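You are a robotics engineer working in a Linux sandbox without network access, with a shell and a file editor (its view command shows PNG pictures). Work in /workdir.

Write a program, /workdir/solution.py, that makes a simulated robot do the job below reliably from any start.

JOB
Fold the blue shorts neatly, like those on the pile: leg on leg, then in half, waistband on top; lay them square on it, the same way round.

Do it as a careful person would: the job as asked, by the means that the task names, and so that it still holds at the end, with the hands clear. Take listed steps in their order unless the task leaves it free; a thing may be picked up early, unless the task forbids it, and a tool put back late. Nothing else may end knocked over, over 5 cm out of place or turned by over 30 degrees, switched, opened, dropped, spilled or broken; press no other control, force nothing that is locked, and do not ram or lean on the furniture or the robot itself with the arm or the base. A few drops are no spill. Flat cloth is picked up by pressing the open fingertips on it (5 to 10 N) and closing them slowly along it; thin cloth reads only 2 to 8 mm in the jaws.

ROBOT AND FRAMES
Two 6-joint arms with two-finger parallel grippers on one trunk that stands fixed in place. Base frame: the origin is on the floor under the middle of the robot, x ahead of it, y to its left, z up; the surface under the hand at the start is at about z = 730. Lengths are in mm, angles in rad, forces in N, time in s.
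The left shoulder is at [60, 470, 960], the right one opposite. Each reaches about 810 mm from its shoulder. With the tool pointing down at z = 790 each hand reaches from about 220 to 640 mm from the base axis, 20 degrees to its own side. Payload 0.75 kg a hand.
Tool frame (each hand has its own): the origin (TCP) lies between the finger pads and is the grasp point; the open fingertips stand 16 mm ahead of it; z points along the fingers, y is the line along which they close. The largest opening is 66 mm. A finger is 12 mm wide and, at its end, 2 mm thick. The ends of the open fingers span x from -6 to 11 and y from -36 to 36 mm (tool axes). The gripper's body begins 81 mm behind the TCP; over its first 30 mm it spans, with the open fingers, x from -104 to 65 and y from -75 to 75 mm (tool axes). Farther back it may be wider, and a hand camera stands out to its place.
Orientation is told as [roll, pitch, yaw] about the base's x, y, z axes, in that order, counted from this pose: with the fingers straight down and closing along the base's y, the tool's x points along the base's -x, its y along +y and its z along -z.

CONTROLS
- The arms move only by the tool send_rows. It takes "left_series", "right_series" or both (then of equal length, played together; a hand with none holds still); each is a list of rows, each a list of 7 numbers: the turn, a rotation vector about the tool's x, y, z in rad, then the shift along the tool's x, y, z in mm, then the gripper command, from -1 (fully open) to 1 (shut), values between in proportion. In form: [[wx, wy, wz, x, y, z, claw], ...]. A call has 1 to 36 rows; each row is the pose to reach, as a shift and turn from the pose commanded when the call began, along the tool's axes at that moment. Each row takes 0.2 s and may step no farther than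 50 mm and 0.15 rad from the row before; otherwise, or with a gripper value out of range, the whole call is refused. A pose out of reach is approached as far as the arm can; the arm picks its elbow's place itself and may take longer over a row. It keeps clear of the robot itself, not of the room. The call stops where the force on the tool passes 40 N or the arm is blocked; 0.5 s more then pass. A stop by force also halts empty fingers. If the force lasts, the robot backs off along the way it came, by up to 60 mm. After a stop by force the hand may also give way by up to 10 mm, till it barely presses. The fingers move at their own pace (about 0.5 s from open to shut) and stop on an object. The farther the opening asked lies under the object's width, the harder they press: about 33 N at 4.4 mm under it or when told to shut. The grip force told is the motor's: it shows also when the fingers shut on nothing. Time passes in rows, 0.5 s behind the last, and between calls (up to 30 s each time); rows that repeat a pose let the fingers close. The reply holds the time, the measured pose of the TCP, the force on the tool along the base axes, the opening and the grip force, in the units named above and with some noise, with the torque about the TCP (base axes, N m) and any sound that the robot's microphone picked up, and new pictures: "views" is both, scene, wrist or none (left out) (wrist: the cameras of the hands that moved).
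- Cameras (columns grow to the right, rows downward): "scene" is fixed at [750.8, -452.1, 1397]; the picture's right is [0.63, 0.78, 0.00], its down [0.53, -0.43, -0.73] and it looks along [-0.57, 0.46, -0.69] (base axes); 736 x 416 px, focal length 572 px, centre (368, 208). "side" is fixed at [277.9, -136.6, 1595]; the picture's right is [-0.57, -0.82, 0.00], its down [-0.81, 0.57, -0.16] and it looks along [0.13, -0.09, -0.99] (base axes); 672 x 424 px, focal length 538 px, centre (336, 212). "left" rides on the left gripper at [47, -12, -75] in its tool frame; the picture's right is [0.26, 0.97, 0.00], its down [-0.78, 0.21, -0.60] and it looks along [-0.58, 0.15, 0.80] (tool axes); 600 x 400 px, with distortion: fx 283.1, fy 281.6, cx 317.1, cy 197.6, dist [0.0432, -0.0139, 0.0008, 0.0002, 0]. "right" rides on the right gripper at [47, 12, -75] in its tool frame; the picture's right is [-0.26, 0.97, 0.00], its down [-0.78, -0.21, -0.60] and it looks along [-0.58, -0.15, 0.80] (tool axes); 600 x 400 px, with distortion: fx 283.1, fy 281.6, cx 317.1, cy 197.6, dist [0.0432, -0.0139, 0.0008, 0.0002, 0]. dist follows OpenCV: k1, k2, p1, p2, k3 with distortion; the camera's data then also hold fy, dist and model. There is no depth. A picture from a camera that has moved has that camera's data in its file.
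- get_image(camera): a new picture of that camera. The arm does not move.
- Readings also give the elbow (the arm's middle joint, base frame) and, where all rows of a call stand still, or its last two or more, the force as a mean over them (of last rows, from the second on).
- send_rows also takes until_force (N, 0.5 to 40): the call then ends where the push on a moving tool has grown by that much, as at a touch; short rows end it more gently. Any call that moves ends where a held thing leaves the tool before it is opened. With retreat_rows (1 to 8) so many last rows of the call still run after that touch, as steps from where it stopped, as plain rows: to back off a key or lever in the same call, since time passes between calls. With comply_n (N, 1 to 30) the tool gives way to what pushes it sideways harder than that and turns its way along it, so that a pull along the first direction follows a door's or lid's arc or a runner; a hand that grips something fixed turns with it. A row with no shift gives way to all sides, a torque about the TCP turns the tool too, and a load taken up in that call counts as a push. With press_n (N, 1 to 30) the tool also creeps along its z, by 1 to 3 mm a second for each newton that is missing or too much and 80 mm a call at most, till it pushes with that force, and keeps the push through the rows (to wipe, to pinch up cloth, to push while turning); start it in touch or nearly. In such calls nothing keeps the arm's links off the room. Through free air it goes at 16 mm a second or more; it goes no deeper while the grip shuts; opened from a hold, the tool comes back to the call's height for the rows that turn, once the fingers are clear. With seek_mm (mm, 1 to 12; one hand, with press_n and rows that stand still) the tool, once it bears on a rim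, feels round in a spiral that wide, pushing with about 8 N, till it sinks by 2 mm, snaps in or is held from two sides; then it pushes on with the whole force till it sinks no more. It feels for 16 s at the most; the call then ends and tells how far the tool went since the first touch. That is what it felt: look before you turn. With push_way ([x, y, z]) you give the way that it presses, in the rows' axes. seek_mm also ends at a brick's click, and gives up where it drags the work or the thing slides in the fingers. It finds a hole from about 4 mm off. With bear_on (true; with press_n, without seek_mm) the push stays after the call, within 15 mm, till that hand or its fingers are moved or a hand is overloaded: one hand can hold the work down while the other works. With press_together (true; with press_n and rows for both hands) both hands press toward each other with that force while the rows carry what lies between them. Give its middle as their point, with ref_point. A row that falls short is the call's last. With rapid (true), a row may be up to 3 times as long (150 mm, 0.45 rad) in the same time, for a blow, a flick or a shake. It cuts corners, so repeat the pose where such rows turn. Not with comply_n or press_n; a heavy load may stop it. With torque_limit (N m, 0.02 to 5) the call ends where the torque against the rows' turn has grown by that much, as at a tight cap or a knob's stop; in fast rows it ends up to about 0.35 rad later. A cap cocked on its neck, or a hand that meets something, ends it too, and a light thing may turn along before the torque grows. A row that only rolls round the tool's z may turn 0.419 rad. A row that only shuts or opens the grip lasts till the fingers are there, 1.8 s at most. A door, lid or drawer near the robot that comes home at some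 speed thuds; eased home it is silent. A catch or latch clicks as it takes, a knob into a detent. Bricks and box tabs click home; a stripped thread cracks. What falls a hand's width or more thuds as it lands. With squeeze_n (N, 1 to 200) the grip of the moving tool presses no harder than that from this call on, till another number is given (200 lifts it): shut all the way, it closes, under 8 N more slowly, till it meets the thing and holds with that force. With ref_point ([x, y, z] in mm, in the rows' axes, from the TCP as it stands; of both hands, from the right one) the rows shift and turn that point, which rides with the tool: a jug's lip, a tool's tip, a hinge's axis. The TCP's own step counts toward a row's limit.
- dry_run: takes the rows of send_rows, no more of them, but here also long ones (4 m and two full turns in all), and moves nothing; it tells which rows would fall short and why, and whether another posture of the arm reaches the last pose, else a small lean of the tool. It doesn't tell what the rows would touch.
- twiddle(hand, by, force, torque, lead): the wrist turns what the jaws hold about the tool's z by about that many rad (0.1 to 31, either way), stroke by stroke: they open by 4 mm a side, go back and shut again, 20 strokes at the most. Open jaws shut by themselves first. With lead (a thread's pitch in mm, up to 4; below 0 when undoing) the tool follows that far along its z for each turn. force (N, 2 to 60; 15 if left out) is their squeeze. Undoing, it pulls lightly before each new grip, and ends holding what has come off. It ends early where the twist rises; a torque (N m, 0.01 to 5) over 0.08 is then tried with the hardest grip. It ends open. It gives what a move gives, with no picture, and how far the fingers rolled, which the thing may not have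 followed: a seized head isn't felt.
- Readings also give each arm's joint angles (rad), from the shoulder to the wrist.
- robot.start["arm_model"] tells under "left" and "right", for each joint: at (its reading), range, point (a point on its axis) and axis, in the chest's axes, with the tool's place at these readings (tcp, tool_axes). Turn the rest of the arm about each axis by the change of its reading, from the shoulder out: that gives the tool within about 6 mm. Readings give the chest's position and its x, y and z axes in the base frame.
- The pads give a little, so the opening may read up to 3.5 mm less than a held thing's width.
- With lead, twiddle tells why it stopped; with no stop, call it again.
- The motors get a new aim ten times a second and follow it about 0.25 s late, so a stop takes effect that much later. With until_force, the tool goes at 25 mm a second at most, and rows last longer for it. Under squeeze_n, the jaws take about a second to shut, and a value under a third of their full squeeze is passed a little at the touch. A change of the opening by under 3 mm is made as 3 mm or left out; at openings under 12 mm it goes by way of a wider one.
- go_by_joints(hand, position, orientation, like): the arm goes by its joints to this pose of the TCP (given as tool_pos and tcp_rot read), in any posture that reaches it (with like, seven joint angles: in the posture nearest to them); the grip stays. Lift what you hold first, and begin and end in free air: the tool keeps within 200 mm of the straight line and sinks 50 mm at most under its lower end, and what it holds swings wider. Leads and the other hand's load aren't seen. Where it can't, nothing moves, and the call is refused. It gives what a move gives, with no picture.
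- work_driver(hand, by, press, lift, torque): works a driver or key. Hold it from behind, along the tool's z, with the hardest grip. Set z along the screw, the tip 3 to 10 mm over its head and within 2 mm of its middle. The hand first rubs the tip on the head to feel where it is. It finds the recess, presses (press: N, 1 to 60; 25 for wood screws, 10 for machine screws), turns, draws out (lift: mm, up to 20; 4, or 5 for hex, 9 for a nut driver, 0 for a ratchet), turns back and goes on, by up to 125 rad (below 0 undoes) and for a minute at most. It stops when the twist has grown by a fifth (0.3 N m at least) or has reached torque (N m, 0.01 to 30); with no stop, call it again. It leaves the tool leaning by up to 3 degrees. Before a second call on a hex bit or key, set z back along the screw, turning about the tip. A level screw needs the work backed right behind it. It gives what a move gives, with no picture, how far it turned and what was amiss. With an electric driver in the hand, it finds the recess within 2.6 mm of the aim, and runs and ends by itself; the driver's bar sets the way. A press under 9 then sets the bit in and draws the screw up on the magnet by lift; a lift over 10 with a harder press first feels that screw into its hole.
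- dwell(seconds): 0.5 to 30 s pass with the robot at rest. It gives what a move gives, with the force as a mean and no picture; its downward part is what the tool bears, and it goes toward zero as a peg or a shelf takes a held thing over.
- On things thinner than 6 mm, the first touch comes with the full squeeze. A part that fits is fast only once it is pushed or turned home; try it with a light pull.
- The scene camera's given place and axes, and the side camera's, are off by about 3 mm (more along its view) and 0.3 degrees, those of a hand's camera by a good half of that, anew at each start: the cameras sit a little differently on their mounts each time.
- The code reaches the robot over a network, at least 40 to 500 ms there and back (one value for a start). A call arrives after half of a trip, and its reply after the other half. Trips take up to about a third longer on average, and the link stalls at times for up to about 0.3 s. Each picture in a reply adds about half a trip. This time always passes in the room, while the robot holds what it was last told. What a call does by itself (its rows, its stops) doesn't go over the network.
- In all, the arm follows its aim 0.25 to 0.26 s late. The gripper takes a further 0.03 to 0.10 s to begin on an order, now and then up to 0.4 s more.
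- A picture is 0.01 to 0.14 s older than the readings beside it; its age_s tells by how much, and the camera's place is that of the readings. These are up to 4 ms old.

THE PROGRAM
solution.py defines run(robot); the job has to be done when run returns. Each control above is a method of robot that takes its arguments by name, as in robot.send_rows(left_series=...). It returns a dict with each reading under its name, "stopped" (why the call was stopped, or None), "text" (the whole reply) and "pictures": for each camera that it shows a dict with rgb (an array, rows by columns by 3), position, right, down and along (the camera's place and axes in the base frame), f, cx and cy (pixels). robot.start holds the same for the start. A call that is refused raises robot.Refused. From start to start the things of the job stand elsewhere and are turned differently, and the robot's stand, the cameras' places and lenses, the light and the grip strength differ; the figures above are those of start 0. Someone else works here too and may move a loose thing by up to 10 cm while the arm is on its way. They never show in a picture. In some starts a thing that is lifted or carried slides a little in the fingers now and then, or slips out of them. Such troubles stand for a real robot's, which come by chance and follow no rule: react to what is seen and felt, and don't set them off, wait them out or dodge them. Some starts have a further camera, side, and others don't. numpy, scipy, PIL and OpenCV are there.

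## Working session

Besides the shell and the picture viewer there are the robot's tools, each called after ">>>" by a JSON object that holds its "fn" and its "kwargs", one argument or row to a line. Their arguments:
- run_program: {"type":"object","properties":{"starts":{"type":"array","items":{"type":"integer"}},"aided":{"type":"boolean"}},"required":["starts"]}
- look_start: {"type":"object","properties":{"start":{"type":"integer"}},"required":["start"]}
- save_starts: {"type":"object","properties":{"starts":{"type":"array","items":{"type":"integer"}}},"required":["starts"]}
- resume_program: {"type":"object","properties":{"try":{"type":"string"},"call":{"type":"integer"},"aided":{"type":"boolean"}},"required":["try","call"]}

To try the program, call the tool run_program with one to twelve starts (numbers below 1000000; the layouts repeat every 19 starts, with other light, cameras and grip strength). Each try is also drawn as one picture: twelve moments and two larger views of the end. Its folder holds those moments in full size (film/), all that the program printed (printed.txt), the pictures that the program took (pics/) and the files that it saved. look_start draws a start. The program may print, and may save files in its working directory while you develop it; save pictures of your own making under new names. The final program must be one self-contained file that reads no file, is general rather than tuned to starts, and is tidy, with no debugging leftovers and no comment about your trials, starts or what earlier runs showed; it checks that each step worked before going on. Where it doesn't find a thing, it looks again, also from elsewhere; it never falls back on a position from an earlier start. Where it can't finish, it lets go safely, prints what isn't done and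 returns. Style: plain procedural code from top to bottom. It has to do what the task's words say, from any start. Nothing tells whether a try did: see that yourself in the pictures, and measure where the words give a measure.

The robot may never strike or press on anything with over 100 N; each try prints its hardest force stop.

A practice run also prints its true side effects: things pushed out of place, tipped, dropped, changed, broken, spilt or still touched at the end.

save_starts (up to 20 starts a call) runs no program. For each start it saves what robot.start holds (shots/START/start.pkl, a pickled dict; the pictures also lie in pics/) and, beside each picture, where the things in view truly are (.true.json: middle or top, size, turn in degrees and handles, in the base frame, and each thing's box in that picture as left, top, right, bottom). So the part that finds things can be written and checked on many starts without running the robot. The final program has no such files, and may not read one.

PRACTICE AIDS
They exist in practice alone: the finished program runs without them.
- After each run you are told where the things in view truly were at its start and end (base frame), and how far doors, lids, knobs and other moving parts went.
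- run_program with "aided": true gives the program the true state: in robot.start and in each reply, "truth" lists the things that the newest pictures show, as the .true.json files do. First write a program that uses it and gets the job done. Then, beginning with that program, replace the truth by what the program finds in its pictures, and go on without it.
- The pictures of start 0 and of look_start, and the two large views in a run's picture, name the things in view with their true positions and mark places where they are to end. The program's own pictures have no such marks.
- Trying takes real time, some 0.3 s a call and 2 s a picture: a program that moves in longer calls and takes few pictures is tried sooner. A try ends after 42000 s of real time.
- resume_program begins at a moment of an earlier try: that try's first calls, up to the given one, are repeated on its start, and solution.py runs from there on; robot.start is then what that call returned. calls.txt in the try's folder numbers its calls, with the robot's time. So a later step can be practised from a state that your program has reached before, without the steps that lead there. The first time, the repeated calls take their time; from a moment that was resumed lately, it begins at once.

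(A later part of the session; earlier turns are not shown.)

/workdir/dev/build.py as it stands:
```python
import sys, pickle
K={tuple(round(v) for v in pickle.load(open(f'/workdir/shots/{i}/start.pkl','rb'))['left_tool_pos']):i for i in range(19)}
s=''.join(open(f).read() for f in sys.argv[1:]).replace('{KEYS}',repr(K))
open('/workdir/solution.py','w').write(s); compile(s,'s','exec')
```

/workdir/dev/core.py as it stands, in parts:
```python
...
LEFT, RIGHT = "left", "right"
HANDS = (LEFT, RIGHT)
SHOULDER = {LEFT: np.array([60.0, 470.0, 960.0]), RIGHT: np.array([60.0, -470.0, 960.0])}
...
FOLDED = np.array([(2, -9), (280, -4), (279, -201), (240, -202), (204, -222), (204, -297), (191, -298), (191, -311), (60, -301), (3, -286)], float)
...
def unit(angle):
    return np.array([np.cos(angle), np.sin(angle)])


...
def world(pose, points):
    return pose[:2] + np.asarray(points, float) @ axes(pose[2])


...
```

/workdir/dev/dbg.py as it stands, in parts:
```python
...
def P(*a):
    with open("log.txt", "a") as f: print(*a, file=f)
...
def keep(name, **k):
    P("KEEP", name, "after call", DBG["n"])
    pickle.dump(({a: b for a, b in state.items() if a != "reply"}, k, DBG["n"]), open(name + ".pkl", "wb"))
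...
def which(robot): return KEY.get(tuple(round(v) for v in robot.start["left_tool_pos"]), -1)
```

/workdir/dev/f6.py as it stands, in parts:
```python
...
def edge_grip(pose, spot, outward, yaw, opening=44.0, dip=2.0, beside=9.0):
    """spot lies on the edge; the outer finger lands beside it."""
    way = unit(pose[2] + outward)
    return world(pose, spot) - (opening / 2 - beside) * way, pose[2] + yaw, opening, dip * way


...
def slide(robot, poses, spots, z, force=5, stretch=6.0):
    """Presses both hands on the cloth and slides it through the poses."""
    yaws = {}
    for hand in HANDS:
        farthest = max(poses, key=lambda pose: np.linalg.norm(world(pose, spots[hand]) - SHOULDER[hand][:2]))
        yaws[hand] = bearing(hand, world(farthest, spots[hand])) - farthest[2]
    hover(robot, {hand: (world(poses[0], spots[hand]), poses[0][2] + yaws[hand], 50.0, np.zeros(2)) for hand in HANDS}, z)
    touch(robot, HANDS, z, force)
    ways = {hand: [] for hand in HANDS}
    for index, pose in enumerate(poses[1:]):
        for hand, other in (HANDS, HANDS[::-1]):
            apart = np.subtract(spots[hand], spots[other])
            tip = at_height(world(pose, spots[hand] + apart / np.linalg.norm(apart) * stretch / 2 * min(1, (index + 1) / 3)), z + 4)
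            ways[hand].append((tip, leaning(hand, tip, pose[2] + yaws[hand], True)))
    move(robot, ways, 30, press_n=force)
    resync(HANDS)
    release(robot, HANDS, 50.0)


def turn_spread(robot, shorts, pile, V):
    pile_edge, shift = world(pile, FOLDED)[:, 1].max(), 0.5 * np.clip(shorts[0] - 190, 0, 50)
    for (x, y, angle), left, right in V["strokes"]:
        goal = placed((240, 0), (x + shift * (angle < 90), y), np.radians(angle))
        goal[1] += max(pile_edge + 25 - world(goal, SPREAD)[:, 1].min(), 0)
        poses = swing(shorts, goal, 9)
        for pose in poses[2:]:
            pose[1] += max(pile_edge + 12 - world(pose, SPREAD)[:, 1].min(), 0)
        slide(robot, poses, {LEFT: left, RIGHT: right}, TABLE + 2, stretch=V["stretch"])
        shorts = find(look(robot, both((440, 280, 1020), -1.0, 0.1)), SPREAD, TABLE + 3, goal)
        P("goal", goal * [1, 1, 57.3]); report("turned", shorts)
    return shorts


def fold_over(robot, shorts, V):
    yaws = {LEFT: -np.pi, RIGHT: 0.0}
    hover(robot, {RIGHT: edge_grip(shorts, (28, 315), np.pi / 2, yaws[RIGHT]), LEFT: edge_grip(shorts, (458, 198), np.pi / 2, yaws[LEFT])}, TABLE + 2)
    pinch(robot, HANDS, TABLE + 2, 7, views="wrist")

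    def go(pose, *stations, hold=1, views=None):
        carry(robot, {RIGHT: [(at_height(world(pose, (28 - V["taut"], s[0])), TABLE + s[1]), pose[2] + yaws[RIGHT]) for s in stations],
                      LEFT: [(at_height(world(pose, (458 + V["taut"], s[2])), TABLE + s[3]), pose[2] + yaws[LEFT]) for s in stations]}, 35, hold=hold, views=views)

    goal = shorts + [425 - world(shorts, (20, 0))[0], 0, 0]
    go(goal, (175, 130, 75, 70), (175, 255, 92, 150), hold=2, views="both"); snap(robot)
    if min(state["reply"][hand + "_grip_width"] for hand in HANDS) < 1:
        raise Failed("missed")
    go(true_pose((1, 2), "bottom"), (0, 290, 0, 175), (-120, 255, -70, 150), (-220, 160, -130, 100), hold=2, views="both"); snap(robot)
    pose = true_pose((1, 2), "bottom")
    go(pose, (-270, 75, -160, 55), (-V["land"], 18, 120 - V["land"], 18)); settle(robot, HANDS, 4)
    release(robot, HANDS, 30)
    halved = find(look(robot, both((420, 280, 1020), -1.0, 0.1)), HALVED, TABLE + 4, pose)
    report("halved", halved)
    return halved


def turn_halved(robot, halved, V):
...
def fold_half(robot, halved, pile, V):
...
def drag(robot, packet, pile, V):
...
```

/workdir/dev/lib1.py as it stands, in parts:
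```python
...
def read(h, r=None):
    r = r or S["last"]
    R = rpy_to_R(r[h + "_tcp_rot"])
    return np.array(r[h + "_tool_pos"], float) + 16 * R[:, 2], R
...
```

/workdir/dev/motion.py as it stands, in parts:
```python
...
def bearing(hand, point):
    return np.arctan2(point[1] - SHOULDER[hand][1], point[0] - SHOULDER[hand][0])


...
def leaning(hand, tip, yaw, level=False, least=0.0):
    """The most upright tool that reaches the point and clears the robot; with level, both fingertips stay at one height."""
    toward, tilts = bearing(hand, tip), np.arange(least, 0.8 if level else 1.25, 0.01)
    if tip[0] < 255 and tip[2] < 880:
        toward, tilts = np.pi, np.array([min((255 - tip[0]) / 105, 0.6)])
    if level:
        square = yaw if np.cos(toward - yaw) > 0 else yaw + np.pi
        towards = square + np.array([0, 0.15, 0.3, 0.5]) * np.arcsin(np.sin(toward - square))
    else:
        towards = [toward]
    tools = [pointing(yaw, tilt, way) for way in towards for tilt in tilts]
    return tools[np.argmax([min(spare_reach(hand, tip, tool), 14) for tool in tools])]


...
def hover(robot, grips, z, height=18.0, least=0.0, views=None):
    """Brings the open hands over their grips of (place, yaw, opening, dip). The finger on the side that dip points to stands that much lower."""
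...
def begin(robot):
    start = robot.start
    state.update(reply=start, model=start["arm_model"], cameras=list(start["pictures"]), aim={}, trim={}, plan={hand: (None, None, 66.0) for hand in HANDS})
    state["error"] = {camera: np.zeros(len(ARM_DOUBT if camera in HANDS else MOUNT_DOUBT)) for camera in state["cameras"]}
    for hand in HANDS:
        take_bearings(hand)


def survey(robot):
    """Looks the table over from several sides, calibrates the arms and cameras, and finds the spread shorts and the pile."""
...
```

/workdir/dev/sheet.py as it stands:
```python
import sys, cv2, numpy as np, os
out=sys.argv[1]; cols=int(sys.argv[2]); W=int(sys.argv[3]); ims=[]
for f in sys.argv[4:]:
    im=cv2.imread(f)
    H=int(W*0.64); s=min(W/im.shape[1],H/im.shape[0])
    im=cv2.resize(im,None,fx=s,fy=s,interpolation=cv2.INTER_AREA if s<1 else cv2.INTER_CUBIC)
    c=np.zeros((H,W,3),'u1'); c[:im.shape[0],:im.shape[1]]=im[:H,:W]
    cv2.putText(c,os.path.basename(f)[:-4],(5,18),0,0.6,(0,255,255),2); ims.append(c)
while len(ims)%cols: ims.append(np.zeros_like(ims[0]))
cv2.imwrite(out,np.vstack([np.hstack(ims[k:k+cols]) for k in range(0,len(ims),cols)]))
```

```bash
cd /workdir && python - <<'E'
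s=open('dev/f6.py').read()
s=s.replace('''    pile_edge, shift = world(pile, FOLDED)[:, 1].max(), 0.5 * np.clip(shorts[0] - 190, 0, 50)
''','''    pile_edge, room = world(pile, FOLDED)[:, 1].max(), shorts[1] + 165
''').replace('(x + shift * (angle < 90), y)','(x, min(y, room))')
s=s.replace('''    hover(robot, {RIGHT: edge_grip(shorts, (28, 315), np.pi / 2, yaws[RIGHT]), LEFT''','''    hover(robot, {RIGHT: edge_grip(shorts, (28, 315), np.pi / 2, yaws[RIGHT], 44.0, 2.0 if world(shorts, (28, 302))[0] > 250 else -3.0), LEFT''')
open('dev/f6.py','w').write(s)
s=open('dev/motion.py').read()
s=s.replace("if tip[0] < 255 and tip[2] < 880:","if tip[0] < 255 and tip[2] < 880 and not (level and abs(np.sin(yaw)) > 0.8):")
open('dev/motion.py','w').write(s)
E
cat > dev/e11.py <<'E'


TWO = [((615, 105, 44), (410, 105), (140, -185)), ((577, -40, 93), (140, 255), (112, -120))]
BASE = dict(strokes=TWO, stretch=6, taut=3, land=294, back=30, spots=((360, -105), (95, -175)), press=5, line=205, along=(0, 0), inset=22, wide=56.0, dip=4.0, order=[HANDS], force=8, spread=6, lift=False, spot=116, high=110)
VARIANTS = {0: dict(along=(1, 1)), 4: dict(along=(1, 1), wide=44.0, inset=14, lift=True, press=8), 3: dict(wide=66.0, high=80, back=15, spots=((400, -50), (100, -100))),
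            15: dict(spread=12, high=140, stretch=12), 8: dict(along=(0, 1), taut=8, lift=True, back=45, press=3), 14: dict(along=(1, 1), wide=66.0, force=12, spread=0, taut=0, back=15)}


def run(robot):
    k = which(robot); V = {**BASE, **VARIANTS[k]}; P(VARIANTS[k]); begin(robot)
    try:
        shorts, pile = survey(robot)
        turned = turn_spread(robot, shorts, pile, V); keep("turned", turned=turned, pile=pile)
        halved = fold_over(robot, turned, V); keep("halved", halved=halved, pile=pile)
        halved = turn_halved(robot, halved, V); keep("back", halved=halved, pile=pile)
        packet = fold_half(robot, halved, pile, V); keep("packet", packet=packet, pile=pile)
        drag(robot, packet, pile, V)
    except Failed as why:
        P("FAILED", why)
E
python dev/build.py dev/core.py dev/motion.py dev/dbg.py dev/f6.py dev/e11.py && for k in 0 4 3 15 8 14; do python dev/mock.py $k; done
```

```text
  reach left [638.   5. 766.] 1 -0.0 call 1
  reach left [650.  -5. 736.] -24 -0.0 call 2
  reach left [650.  -5. 736.] -24 -0.0 call 3
  reach left [657.  10. 736.] -20 0.03 call 4
0 ok 105 53 []
4 ok 111 55 []
3 ok 106 53 []
15 ok 106 53 []
8 ok 112 55 []
  reach left [670.  57. 750.] 1 0.0 call 1
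  reach left [670.  57. 736.] -5 0.0 call 2
  reach left [670.  57. 736.] -5 0.0 call 3
  reach left [675.  72. 736.] -1 0.03 call 4
14 ok 109 53 []
```

```bash
cd /workdir && python - <<'E'
s=open('dev/f6.py').read()
s=s.replace('''        yaws[hand] = bearing(hand, world(farthest, spots[hand])) - farthest[2]
''','''        yaws[hand] = bearing(hand, world(farthest, spots[hand])) - farthest[2]
        spots[hand] = spots[hand] - max(np.linalg.norm(world(farthest, spots[hand]) - SHOULDER[hand][:2]) - 705, 0) * unit(yaws[hand])
''')
open('dev/f6.py','w').write(s)
E
python dev/build.py dev/core.py dev/motion.py dev/dbg.py dev/f6.py dev/e11.py && for k in 0 4 3 15 8 14; do python dev/mock.py $k; done
```

```text
0 ok 105 53 []
4 ok 111 55 []
3 ok 106 53 []
15 ok 106 53 []
8 ok 112 55 []
14 ok 108 53 []
```

>>> {"fn": "run_program", "kwargs": {
  "starts": [0,4,3,15,8,14],
  "aided": true
}}

```text
start 0: the program ran to its end; ended at 119 s after 59 calls; force stops 0; side effects: wash shorts is still touched; picture: runs/016_start0/film.png
truly, at the start (base frame, mm): blue shorts middle [478.0, -110.0, 733.0], its own corners (two of the hem, then the upper outer ends) [[240.0, 207.0, 736.0], [240.0, -427.0, 736.0], [720.0, -308.0, 737.0], [719.0, 85.0, 740.0]], the middle of its top edge [720.0, -110.0, 732.0], 100% lying open; folded red shorts middle [492.0, -614.0, 754.0], turned -86.0 degrees; folded grey shorts middle [485.0, -614.0, 738.0], turned -89.0 degrees
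truly, at the end (base frame, mm): blue shorts middle [503.0, -2.0, 740.0], its own corners (two of the hem, then the upper outer ends) [[407.0, -230.0, 747.0], [404.0, -272.0, 733.0], [716.0, 95.0, 734.0], [724.0, 95.0, 752.0]], the middle of its top edge [608.0, 240.0, 751.0], 49% lying open; short hedge middle [405.0, 445.0, 746.0], turned -92.0 degrees; short hedge middle [457.0, 440.0, 746.0], turned -93.0 degrees; short hedge middle [509.0, 450.0, 746.0], turned -88.0 degrees; short hedge middle [561.0, 442.0, 746.0], turned -88.0 degrees; short hedge middle [613.0, 452.0, 746.0], turned -91.0 degrees

start 4: the program ran to its end; ended at 176 s after 85 calls; force stops 0; side effects: none; picture: runs/016_start4/film.png
truly, at the start (base frame, mm): blue shorts middle [428.0, 40.0, 733.0], its own corners (two of the hem, then the upper outer ends) [[190.0, 357.0, 736.0], [190.0, -277.0, 736.0], [670.0, -158.0, 737.0], [669.0, 235.0, 740.0]], the middle of its top edge [670.0, 40.0, 732.0], 100% lying open; folded red shorts middle [373.0, -480.0, 754.0], turned -88.0 degrees; folded grey shorts middle [366.0, -481.0, 738.0], turned -90.0 degrees
truly, at the end (base frame, mm): blue shorts middle [434.0, -418.0, 766.0], its own corners (two of the hem, then the upper outer ends) [[356.0, -481.0, 776.0], [336.0, -460.0, 768.0], [624.0, -302.0, 734.0], [625.0, -301.0, 751.0]], the middle of its top edge [465.0, -208.0, 744.0], 33% lying open; folded red shorts middle [373.0, -480.0, 754.0], turned -88.0 degrees; folded grey shorts middle [366.0, -481.0, 738.0], turned -90.0 degrees

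start 3: the program ran to its end; ended at 135 s after 81 calls; force stops 0; side effects: none; picture: runs/016_start3/film.png
truly, at the start (base frame, mm): blue shorts middle [428.0, -60.0, 733.0], its own corners (two of the hem, then the upper outer ends) [[190.0, 257.0, 736.0], [190.0, -377.0, 736.0], [670.0, -258.0, 737.0], [669.0, 135.0, 740.0]], the middle of its top edge [670.0, -60.0, 732.0], 100% lying open; folded red shorts middle [404.0, -567.0, 754.0], turned -91.0 degrees
truly, at the end (base frame, mm): blue shorts middle [370.0, -438.0, 762.0], its own corners (two of the hem, then the upper outer ends) [[383.0, -490.0, 766.0], [363.0, -297.0, 731.0], [435.0, -224.0, 745.0], [549.0, -537.0, 770.0]], the middle of its top edge [477.0, -401.0, 758.0], 43% lying open; folded red shorts middle [404.0, -567.0, 754.0], turned -91.0 degrees; folded grey shorts middle [396.0, -566.0, 738.0], turned -94.0 degrees

start 15: the program ran to its end; ended at 154 s after 84 calls; force stops 0; side effects: none; picture: runs/016_start15/film.png
truly, at the start (base frame, mm): blue shorts middle [428.0, -110.0, 733.0], its own corners (two of the hem, then the upper outer ends) [[190.0, 207.0, 736.0], [190.0, -427.0, 736.0], [670.0, -308.0, 737.0], [669.0, 85.0, 740.0]], the middle of its top edge [670.0, -110.0, 732.0], 100% lying open; folded red shorts middle [398.0, -656.0, 754.0], turned -91.0 degrees; folded grey shorts middle [389.0, -656.0, 738.0], turned -93.0 degrees
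truly, at the end (base frame, mm): blue shorts middle [384.0, -417.0, 753.0], its own corners (two of the hem, then the upper outer ends) [[401.0, -798.0, 764.0], [341.0, -270.0, 732.0], [375.0, -162.0, 745.0], [581.0, -441.0, 751.0]], the middle of its top edge [462.0, -295.0, 734.0], 49% lying open; folded red shorts middle [398.0, -656.0, 754.0], turned -91.0 degrees; folded grey shorts middle [389.0, -656.0, 738.0], turned -93.0 degrees

start 8: the program ran to its end; ended at 149 s after 87 calls; force stops 0; side effects: none; picture: runs/016_start8/film.png
truly, at the start (base frame, mm): blue shorts middle [428.0, -10.0, 733.0], its own corners (two of the hem, then the upper outer ends) [[190.0, 307.0, 736.0], [190.0, -327.0, 736.0], [670.0, -208.0, 737.0], [669.0, 185.0, 740.0]], the middle of its top edge [670.0, -10.0, 732.0], 100% lying open; folded red shorts middle [382.0, -509.0, 754.0], turned -86.0 degrees; folded grey shorts middle [375.0, -509.0, 738.0], turned -89.0 degrees
truly, at the end (base frame, mm): blue shorts middle [414.0, 68.0, 748.0], its own corners (two of the hem, then the upper outer ends) [[408.0, 30.0, 731.0], [418.0, 59.0, 731.0], [557.0, 41.0, 732.0], [568.0, 41.0, 747.0]], the middle of its top edge [472.0, 199.0, 740.0], 22% lying open; folded red shorts middle [382.0, -509.0, 754.0], turned -86.0 degrees; folded grey shorts middle [375.0, -509.0, 738.0], turned -89.0 degrees

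start 14: the program ran to its end; ended at 75 s after 33 calls; force stops 0; side effects: wash shorts is still touched; picture: runs/016_start14/film.png
truly, at the start (base frame, mm): blue shorts middle [497.0, -59.0, 733.0], its own corners (two of the hem, then the upper outer ends) [[273.0, 268.0, 737.0], [246.0, -365.0, 737.0], [730.0, -268.0, 737.0], [746.0, 125.0, 741.0]], the middle of its top edge [739.0, -69.0, 732.0], 100% lying open; folded red shorts middle [451.0, -621.0, 754.0], turned -98.0 degrees; folded grey shorts middle [445.0, -614.0, 738.0], turned -100.0 degrees
truly, at the end (base frame, mm): blue shorts middle [504.0, 9.0, 749.0], its own corners (two of the hem, then the upper outer ends) [[227.0, -248.0, 732.0], [856.0, -168.0, 735.0], [635.0, 274.0, 736.0], [323.0, 192.0, 874.0]], the middle of its top edge [447.0, 231.0, 756.0], 94% lying open; short hedge middle [405.0, 445.0, 746.0], turned -92.0 degrees; short hedge middle [457.0, 440.0, 746.0], turned -93.0 degrees; short hedge middle [509.0, 450.0, 746.0], turned -88.0 degrees; short hedge middle [561.0, 442.0, 746.0], turned -88.0 degrees; short hedge middle [613.0, 452.0, 746.0], turned -91.0 degrees
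```

```bash
cd /workdir; for k in 0 4 3 15 8 14; do echo == $k; grep -v "^      T " runs/016_start$k/log.txt | cut -c1-260 | grep -E "goal|SEEN|FAILED|POSE|KEEP|TEXT|STOP|span"; tail -3 runs/016_start$k/log.txt | cut -c1-100; done
```

```text
== 0
goal [ 442.4 -114.6   44. ]
SEEN turned [ 429.1 -118.3   41.6] corners [[4.0, 324.0], [9.0, -315.0], [474.0, -194.0], [478.0, 200.0]]
goal [ 589.6 -279.7   93. ]
SEEN turned [ 572.9 -287.4   88.6] corners [[3.0, 322.0], [2.0, -301.0], [481.0, -195.0], [481.0, 200.0]]
KEEP turned after call 26
POSE bottom [440.1 -51.2] 91.7 rest [[18.0, -113.0], [8.0, 2.0], [-8.0, -2.0], [9.0, -96.0]]
POSE bottom [439.1 -52.2] 91.9 rest [[6.0, -522.0], [7.0, 2.0], [-7.0, -2.0], [-2.0, -319.0]]
SEEN halved [ 446.2 -283.7   90.1] corners [[6.0, -273.0], [9.0, -317.0], [470.0, -184.0], [483.0, -174.0]]
KEEP halved after call 42
SEEN turned back [221.6 -13.6  35.3] corners [[-2.0, -270.0], [-2.0, -314.0], [467.0, -196.0], [479.0, -189.0]]
KEEP back after call 52
span 249.70934532293188
[59] play t=118.6 real=2633 STOP=stopped in row 4 (left hand): the held thing left the tool; the commanded pose is now the measured one | l [400  94 797] d=[-199   -2 -253] tilt=2 roll=-0.1 Fz=2.5 w=0.0/26 | r [ 544 -111  793] d=[ -74   41 -257] tilt=5 roll=-4
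      TEXT stopped in row 4 (left hand): the held thing left the tool; the commanded pose is now the measured one
FAILED a move ended early: stopped in row 4 (left hand): the held thing left the tool; the commanded pose is now the measured one
      T [[407, -230, 747], [404, -272, 733], [716, 95, 734], [723, 95, 752]] neck [608 240 751] top 
      TEXT stopped in row 4 (left hand): the held thing left the tool; the commanded pose is now the
FAILED a move ended early: stopped in row 4 (left hand): the held thing left the tool; the commanded
== 4
goal [442.4 -61.7  44. ]
SEEN turned [406.  -47.7  36.7] corners [[0.0, 324.0], [57.0, -340.0], [481.0, -180.0], [471.0, 212.0]]
goal [ 589.6 -278.2   93. ]
SEEN turned [ 580.5 -279.    90.8] corners [[4.0, 320.0], [6.0, -298.0], [485.0, -192.0], [480.0, 202.0]]
KEEP turned after call 25
POSE bottom [421.9 -36.4] 94.9 rest [[16.0, -119.0], [7.0, 2.0], [-7.0, -2.0], [-0.0, -109.0]]
POSE bottom [421.3 -33.9] 94.7 rest [[6.0, -524.0], [5.0, 1.0], [-5.0, -1.0], [-6.0, -315.0]]
SEEN halved [ 447.8 -266.4   93.6] corners [[7.0, -265.0], [4.0, -307.0], [469.0, -184.0], [481.0, -177.0]]
KEEP halved after call 41
SEEN turned back [224.6   8.9  30.9] corners [[3.0, -271.0], [4.0, -316.0], [470.0, -181.0], [477.0, -177.0]]
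KEEP back after call 51
span 255.2857483242696
SEEN packet [229.9  -6.   31.1] corners [[9.0, -256.0], [5.0, -301.0], [469.0, -162.0], [476.0, -158.0]]
KEEP packet after call 67
SEEN pile [ 226.  -327.4    2.4] corners [[124.0, -159.0], [104.0, -137.0], [399.0, 9.0], [400.0, 10.0]]
SEEN end [ 333.8 -244.1  -15.5] corners [[85.0, -222.0], [60.0, -207.0], [295.0, 22.0], [296.0, 23.0]]
[83] play t=174.9 real=4161 | r [ 312 -430 1077] d=[-8 -3 -3] tilt=1 roll=-0.9 Fz=-5.4 w=65.4/0 | l 
SEEN pile [ 226.  -327.4    2.4] corners [[124.0, -159.0], [104.0, -137.0], [399.0, 9.0], [400.0, 10
SEEN end [ 333.8 -244.1  -15.5] corners [[85.0, -222.0], [60.0, -207.0], [295.0, 22.0], [296.0, 23.0
== 3
goal [442.4 -61.7  44. ]
SEEN turned [434.7 -62.9  42.3] corners [[6.0, 323.0], [5.0, -320.0], [454.0, -191.0], [478.0, 191.0]]
goal [ 589.6 -279.7   93. ]
SEEN turned [ 588.2 -278.    91.6] corners [[2.0, 320.0], [-1.0, -310.0], [476.0, -196.0], [477.0, 197.0]]
KEEP turned after call 25
POSE bottom [431.1 -41.2] 94.1 rest [[15.0, -109.0], [7.0, 2.0], [-7.0, -2.0], [1.0, -101.0]]
POSE bottom [431.1 -40.5] 94.0 rest [[3.0, -524.0], [7.0, 2.0], [-7.0, -2.0], [-12.0, -324.0]]
SEEN halved [ 442.5 -270.9   91.4] corners [[5.0, -281.0], [11.0, -319.0], [472.0, -183.0], [478.0, -180.0]]
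KEEP halved after call 41
SEEN turned back [238.7  64.3  16.5] corners [[14.0, -335.0], [9.0, -318.0], [470.0, -181.0], [475.0, -185.0]]
KEEP back after call 50
span 224.38565423763538
SEEN packet [366.8 175.5 -31.8] corners [[206.0, -330.0], [169.0, -125.0], [277.0, -94.0], [299.0, -141.0]]
KEEP packet after call 64
SEEN pile [ 264.9 -403.3   -1.3] corners [[120.0, -84.0], [96.0, 109.0], [166.0, 183.0], [287.0, -127.0]]
SEEN end [ 228.4 -430.2   16.5] corners [[131.0, -101.0], [167.0, 90.0], [257.0, 139.0], [277.0, -193.0]]
[79] play t=134.9 real=3849 | r [ 321 -507 1074] d=[-4 -4 -6] tilt=2 roll=-0.2 Fz=-2.7 w=66.0/0 | l 
SEEN pile [ 264.9 -403.3   -1.3] corners [[120.0, -84.0], [96.0, 109.0], [166.0, 183.0], [287.0, -12
SEEN end [ 228.4 -430.2   16.5] corners [[131.0, -101.0], [167.0, 90.0], [257.0, 139.0], [277.0, -19
== 15
goal [ 442.4 -110.1   44. ]
SEEN turned [ 447.8 -115.5   42.7] corners [[-0.0, 318.0], [7.0, -319.0], [456.0, -170.0], [477.0, 200.0]]
goal [ 589.6 -279.7   93. ]
SEEN turned [ 567.4 -282.1   86.7] corners [[1.0, 317.0], [14.0, -317.0], [479.0, -195.0], [479.0, 197.0]]
KEEP turned after call 26
POSE bottom [457.5 -49.1] 90.7 rest [[19.0, -103.0], [9.0, 2.0], [-9.0, -2.0], [12.0, -99.0]]
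POSE bottom [457.5 -49.1] 90.7 rest [[6.0, -529.0], [9.0, 2.0], [-9.0, -2.0], [-1.0, -320.0]]
SEEN halved [ 463.1 -281.    89.9] corners [[6.0, -317.0], [2.0, -311.0], [465.0, -190.0], [476.0, -185.0]]
KEEP halved after call 42
SEEN turned back [228.6 -16.4  34.8] corners [[5.0, -311.0], [0.0, -309.0], [470.0, -186.0], [478.0, -182.0]]
KEEP back after call 51
span 249.49360235427554
SEEN packet [246.3  90.1  -2.3] corners [[168.0, -305.0], [172.0, -73.0], [226.0, 46.0], [298.0, -167.0]]
KEEP packet after call 67
SEEN pile [ 252.6 -493.2   -1.1] corners [[154.0, -302.0], [84.0, 225.0], [116.0, 333.0], [327.0, 58.0]]
SEEN end [ 280.2 -352.2    4.8] corners [[83.0, -454.0], [67.0, 77.0], [110.0, 182.0], [292.0, -114.0]]
[82] play t=152.8 real=3811 | r [ 320 -600 1070] d=[  0  -6 -10] tilt=2 roll=-0.2 Fz=-2.9 w=65.6/0 |
SEEN pile [ 252.6 -493.2   -1.1] corners [[154.0, -302.0], [84.0, 225.0], [116.0, 333.0], [327.0, 58
SEEN end [ 280.2 -352.2    4.8] corners [[83.0, -454.0], [67.0, 77.0], [110.0, 182.0], [292.0, -114.
== 8
goal [442.4 -61.7  44. ]
SEEN turned [418.3 -64.5  40.7] corners [[4.0, 322.0], [37.0, -335.0], [472.0, -188.0], [475.0, 202.0]]
goal [ 589.6 -279.7   93. ]
SEEN turned [ 596.8 -272.1   92.6] corners [[4.0, 323.0], [-2.0, -302.0], [477.0, -196.0], [477.0, 197.0]]
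KEEP turned after call 26
POSE bottom [415.1 -33.8] 95.4 rest [[17.0, -118.0], [7.0, 2.0], [-7.0, -2.0], [5.0, -109.0]]
POSE bottom [414.6 -33.3] 95.3 rest [[2.0, -524.0], [7.0, 2.0], [-7.0, -2.0], [-4.0, -319.0]]
SEEN halved [ 447.2 -264.    94.9] corners [[10.0, -317.0], [2.0, -304.0], [467.0, -185.0], [475.0, -185.0]]
KEEP halved after call 43
SEEN turned back [231.6 -72.2  47.7] corners [[11.0, -322.0], [3.0, -310.0], [469.0, -183.0], [475.0, -184.0]]
KEEP back after call 52
span 254.33730213624793
SEEN packet [226.   91.9  26.2] corners [[136.0, -136.0], [158.0, -114.0], [275.0, -192.0], [285.0, -196.0]]
KEEP packet after call 68
SEEN pile [ 231.8 -358.4    4. ] corners [[203.0, 375.0], [215.0, 403.0], [352.0, 376.0], [363.0, 375.0]]
SEEN end [224.1  78.9  29.3] corners [[137.0, -133.0], [159.0, -112.0], [272.0, -196.0], [282.0, -201.0]]
[85] play t=148.5 real=3438 | r [ 309 -458 1079] d=[-11   0  -1] tilt=1 roll=0.8 Fz=-4.8 w=63.7/0 | 
SEEN pile [ 231.8 -358.4    4. ] corners [[203.0, 375.0], [215.0, 403.0], [352.0, 376.0], [363.0, 37
SEEN end [224.1  78.9  29.3] corners [[137.0, -133.0], [159.0, -112.0], [272.0, -196.0], [282.0, -20
== 14
goal [442.4 -61.7  44. ]
SEEN turned [435.9 -57.1  42. ] corners [[13.0, 325.0], [6.0, -327.0], [461.0, -211.0], [477.0, 183.0]]
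goal [ 589.6 -279.7   93. ]
SEEN turned [ 580.7 -279.1   90.8] corners [[-0.0, 320.0], [-10.0, -290.0], [474.0, -198.0], [475.0, 197.0]]
KEEP turned after call 25
FAILED missed
[32] play t=73.8 real=730 | r [ 244 -252  976] d=[-6  1 -9] tilt=1 roll=1.4 Fz=-4.4 w=0.0/18 | l [32
      T [[227, -248, 732], [856, -168, 735], [635, 274, 736], [323, 192, 873]] neck [447 231 755] to
FAILED missed
```

```bash
cd /workdir && python dev/sheet.py pics/s.png 5 400 $(ls runs/016_start8/pics/*side.png | tail -n +3) $(ls runs/016_start4/pics/*side.png | tail -n +3)
```

```text
(no output)
```

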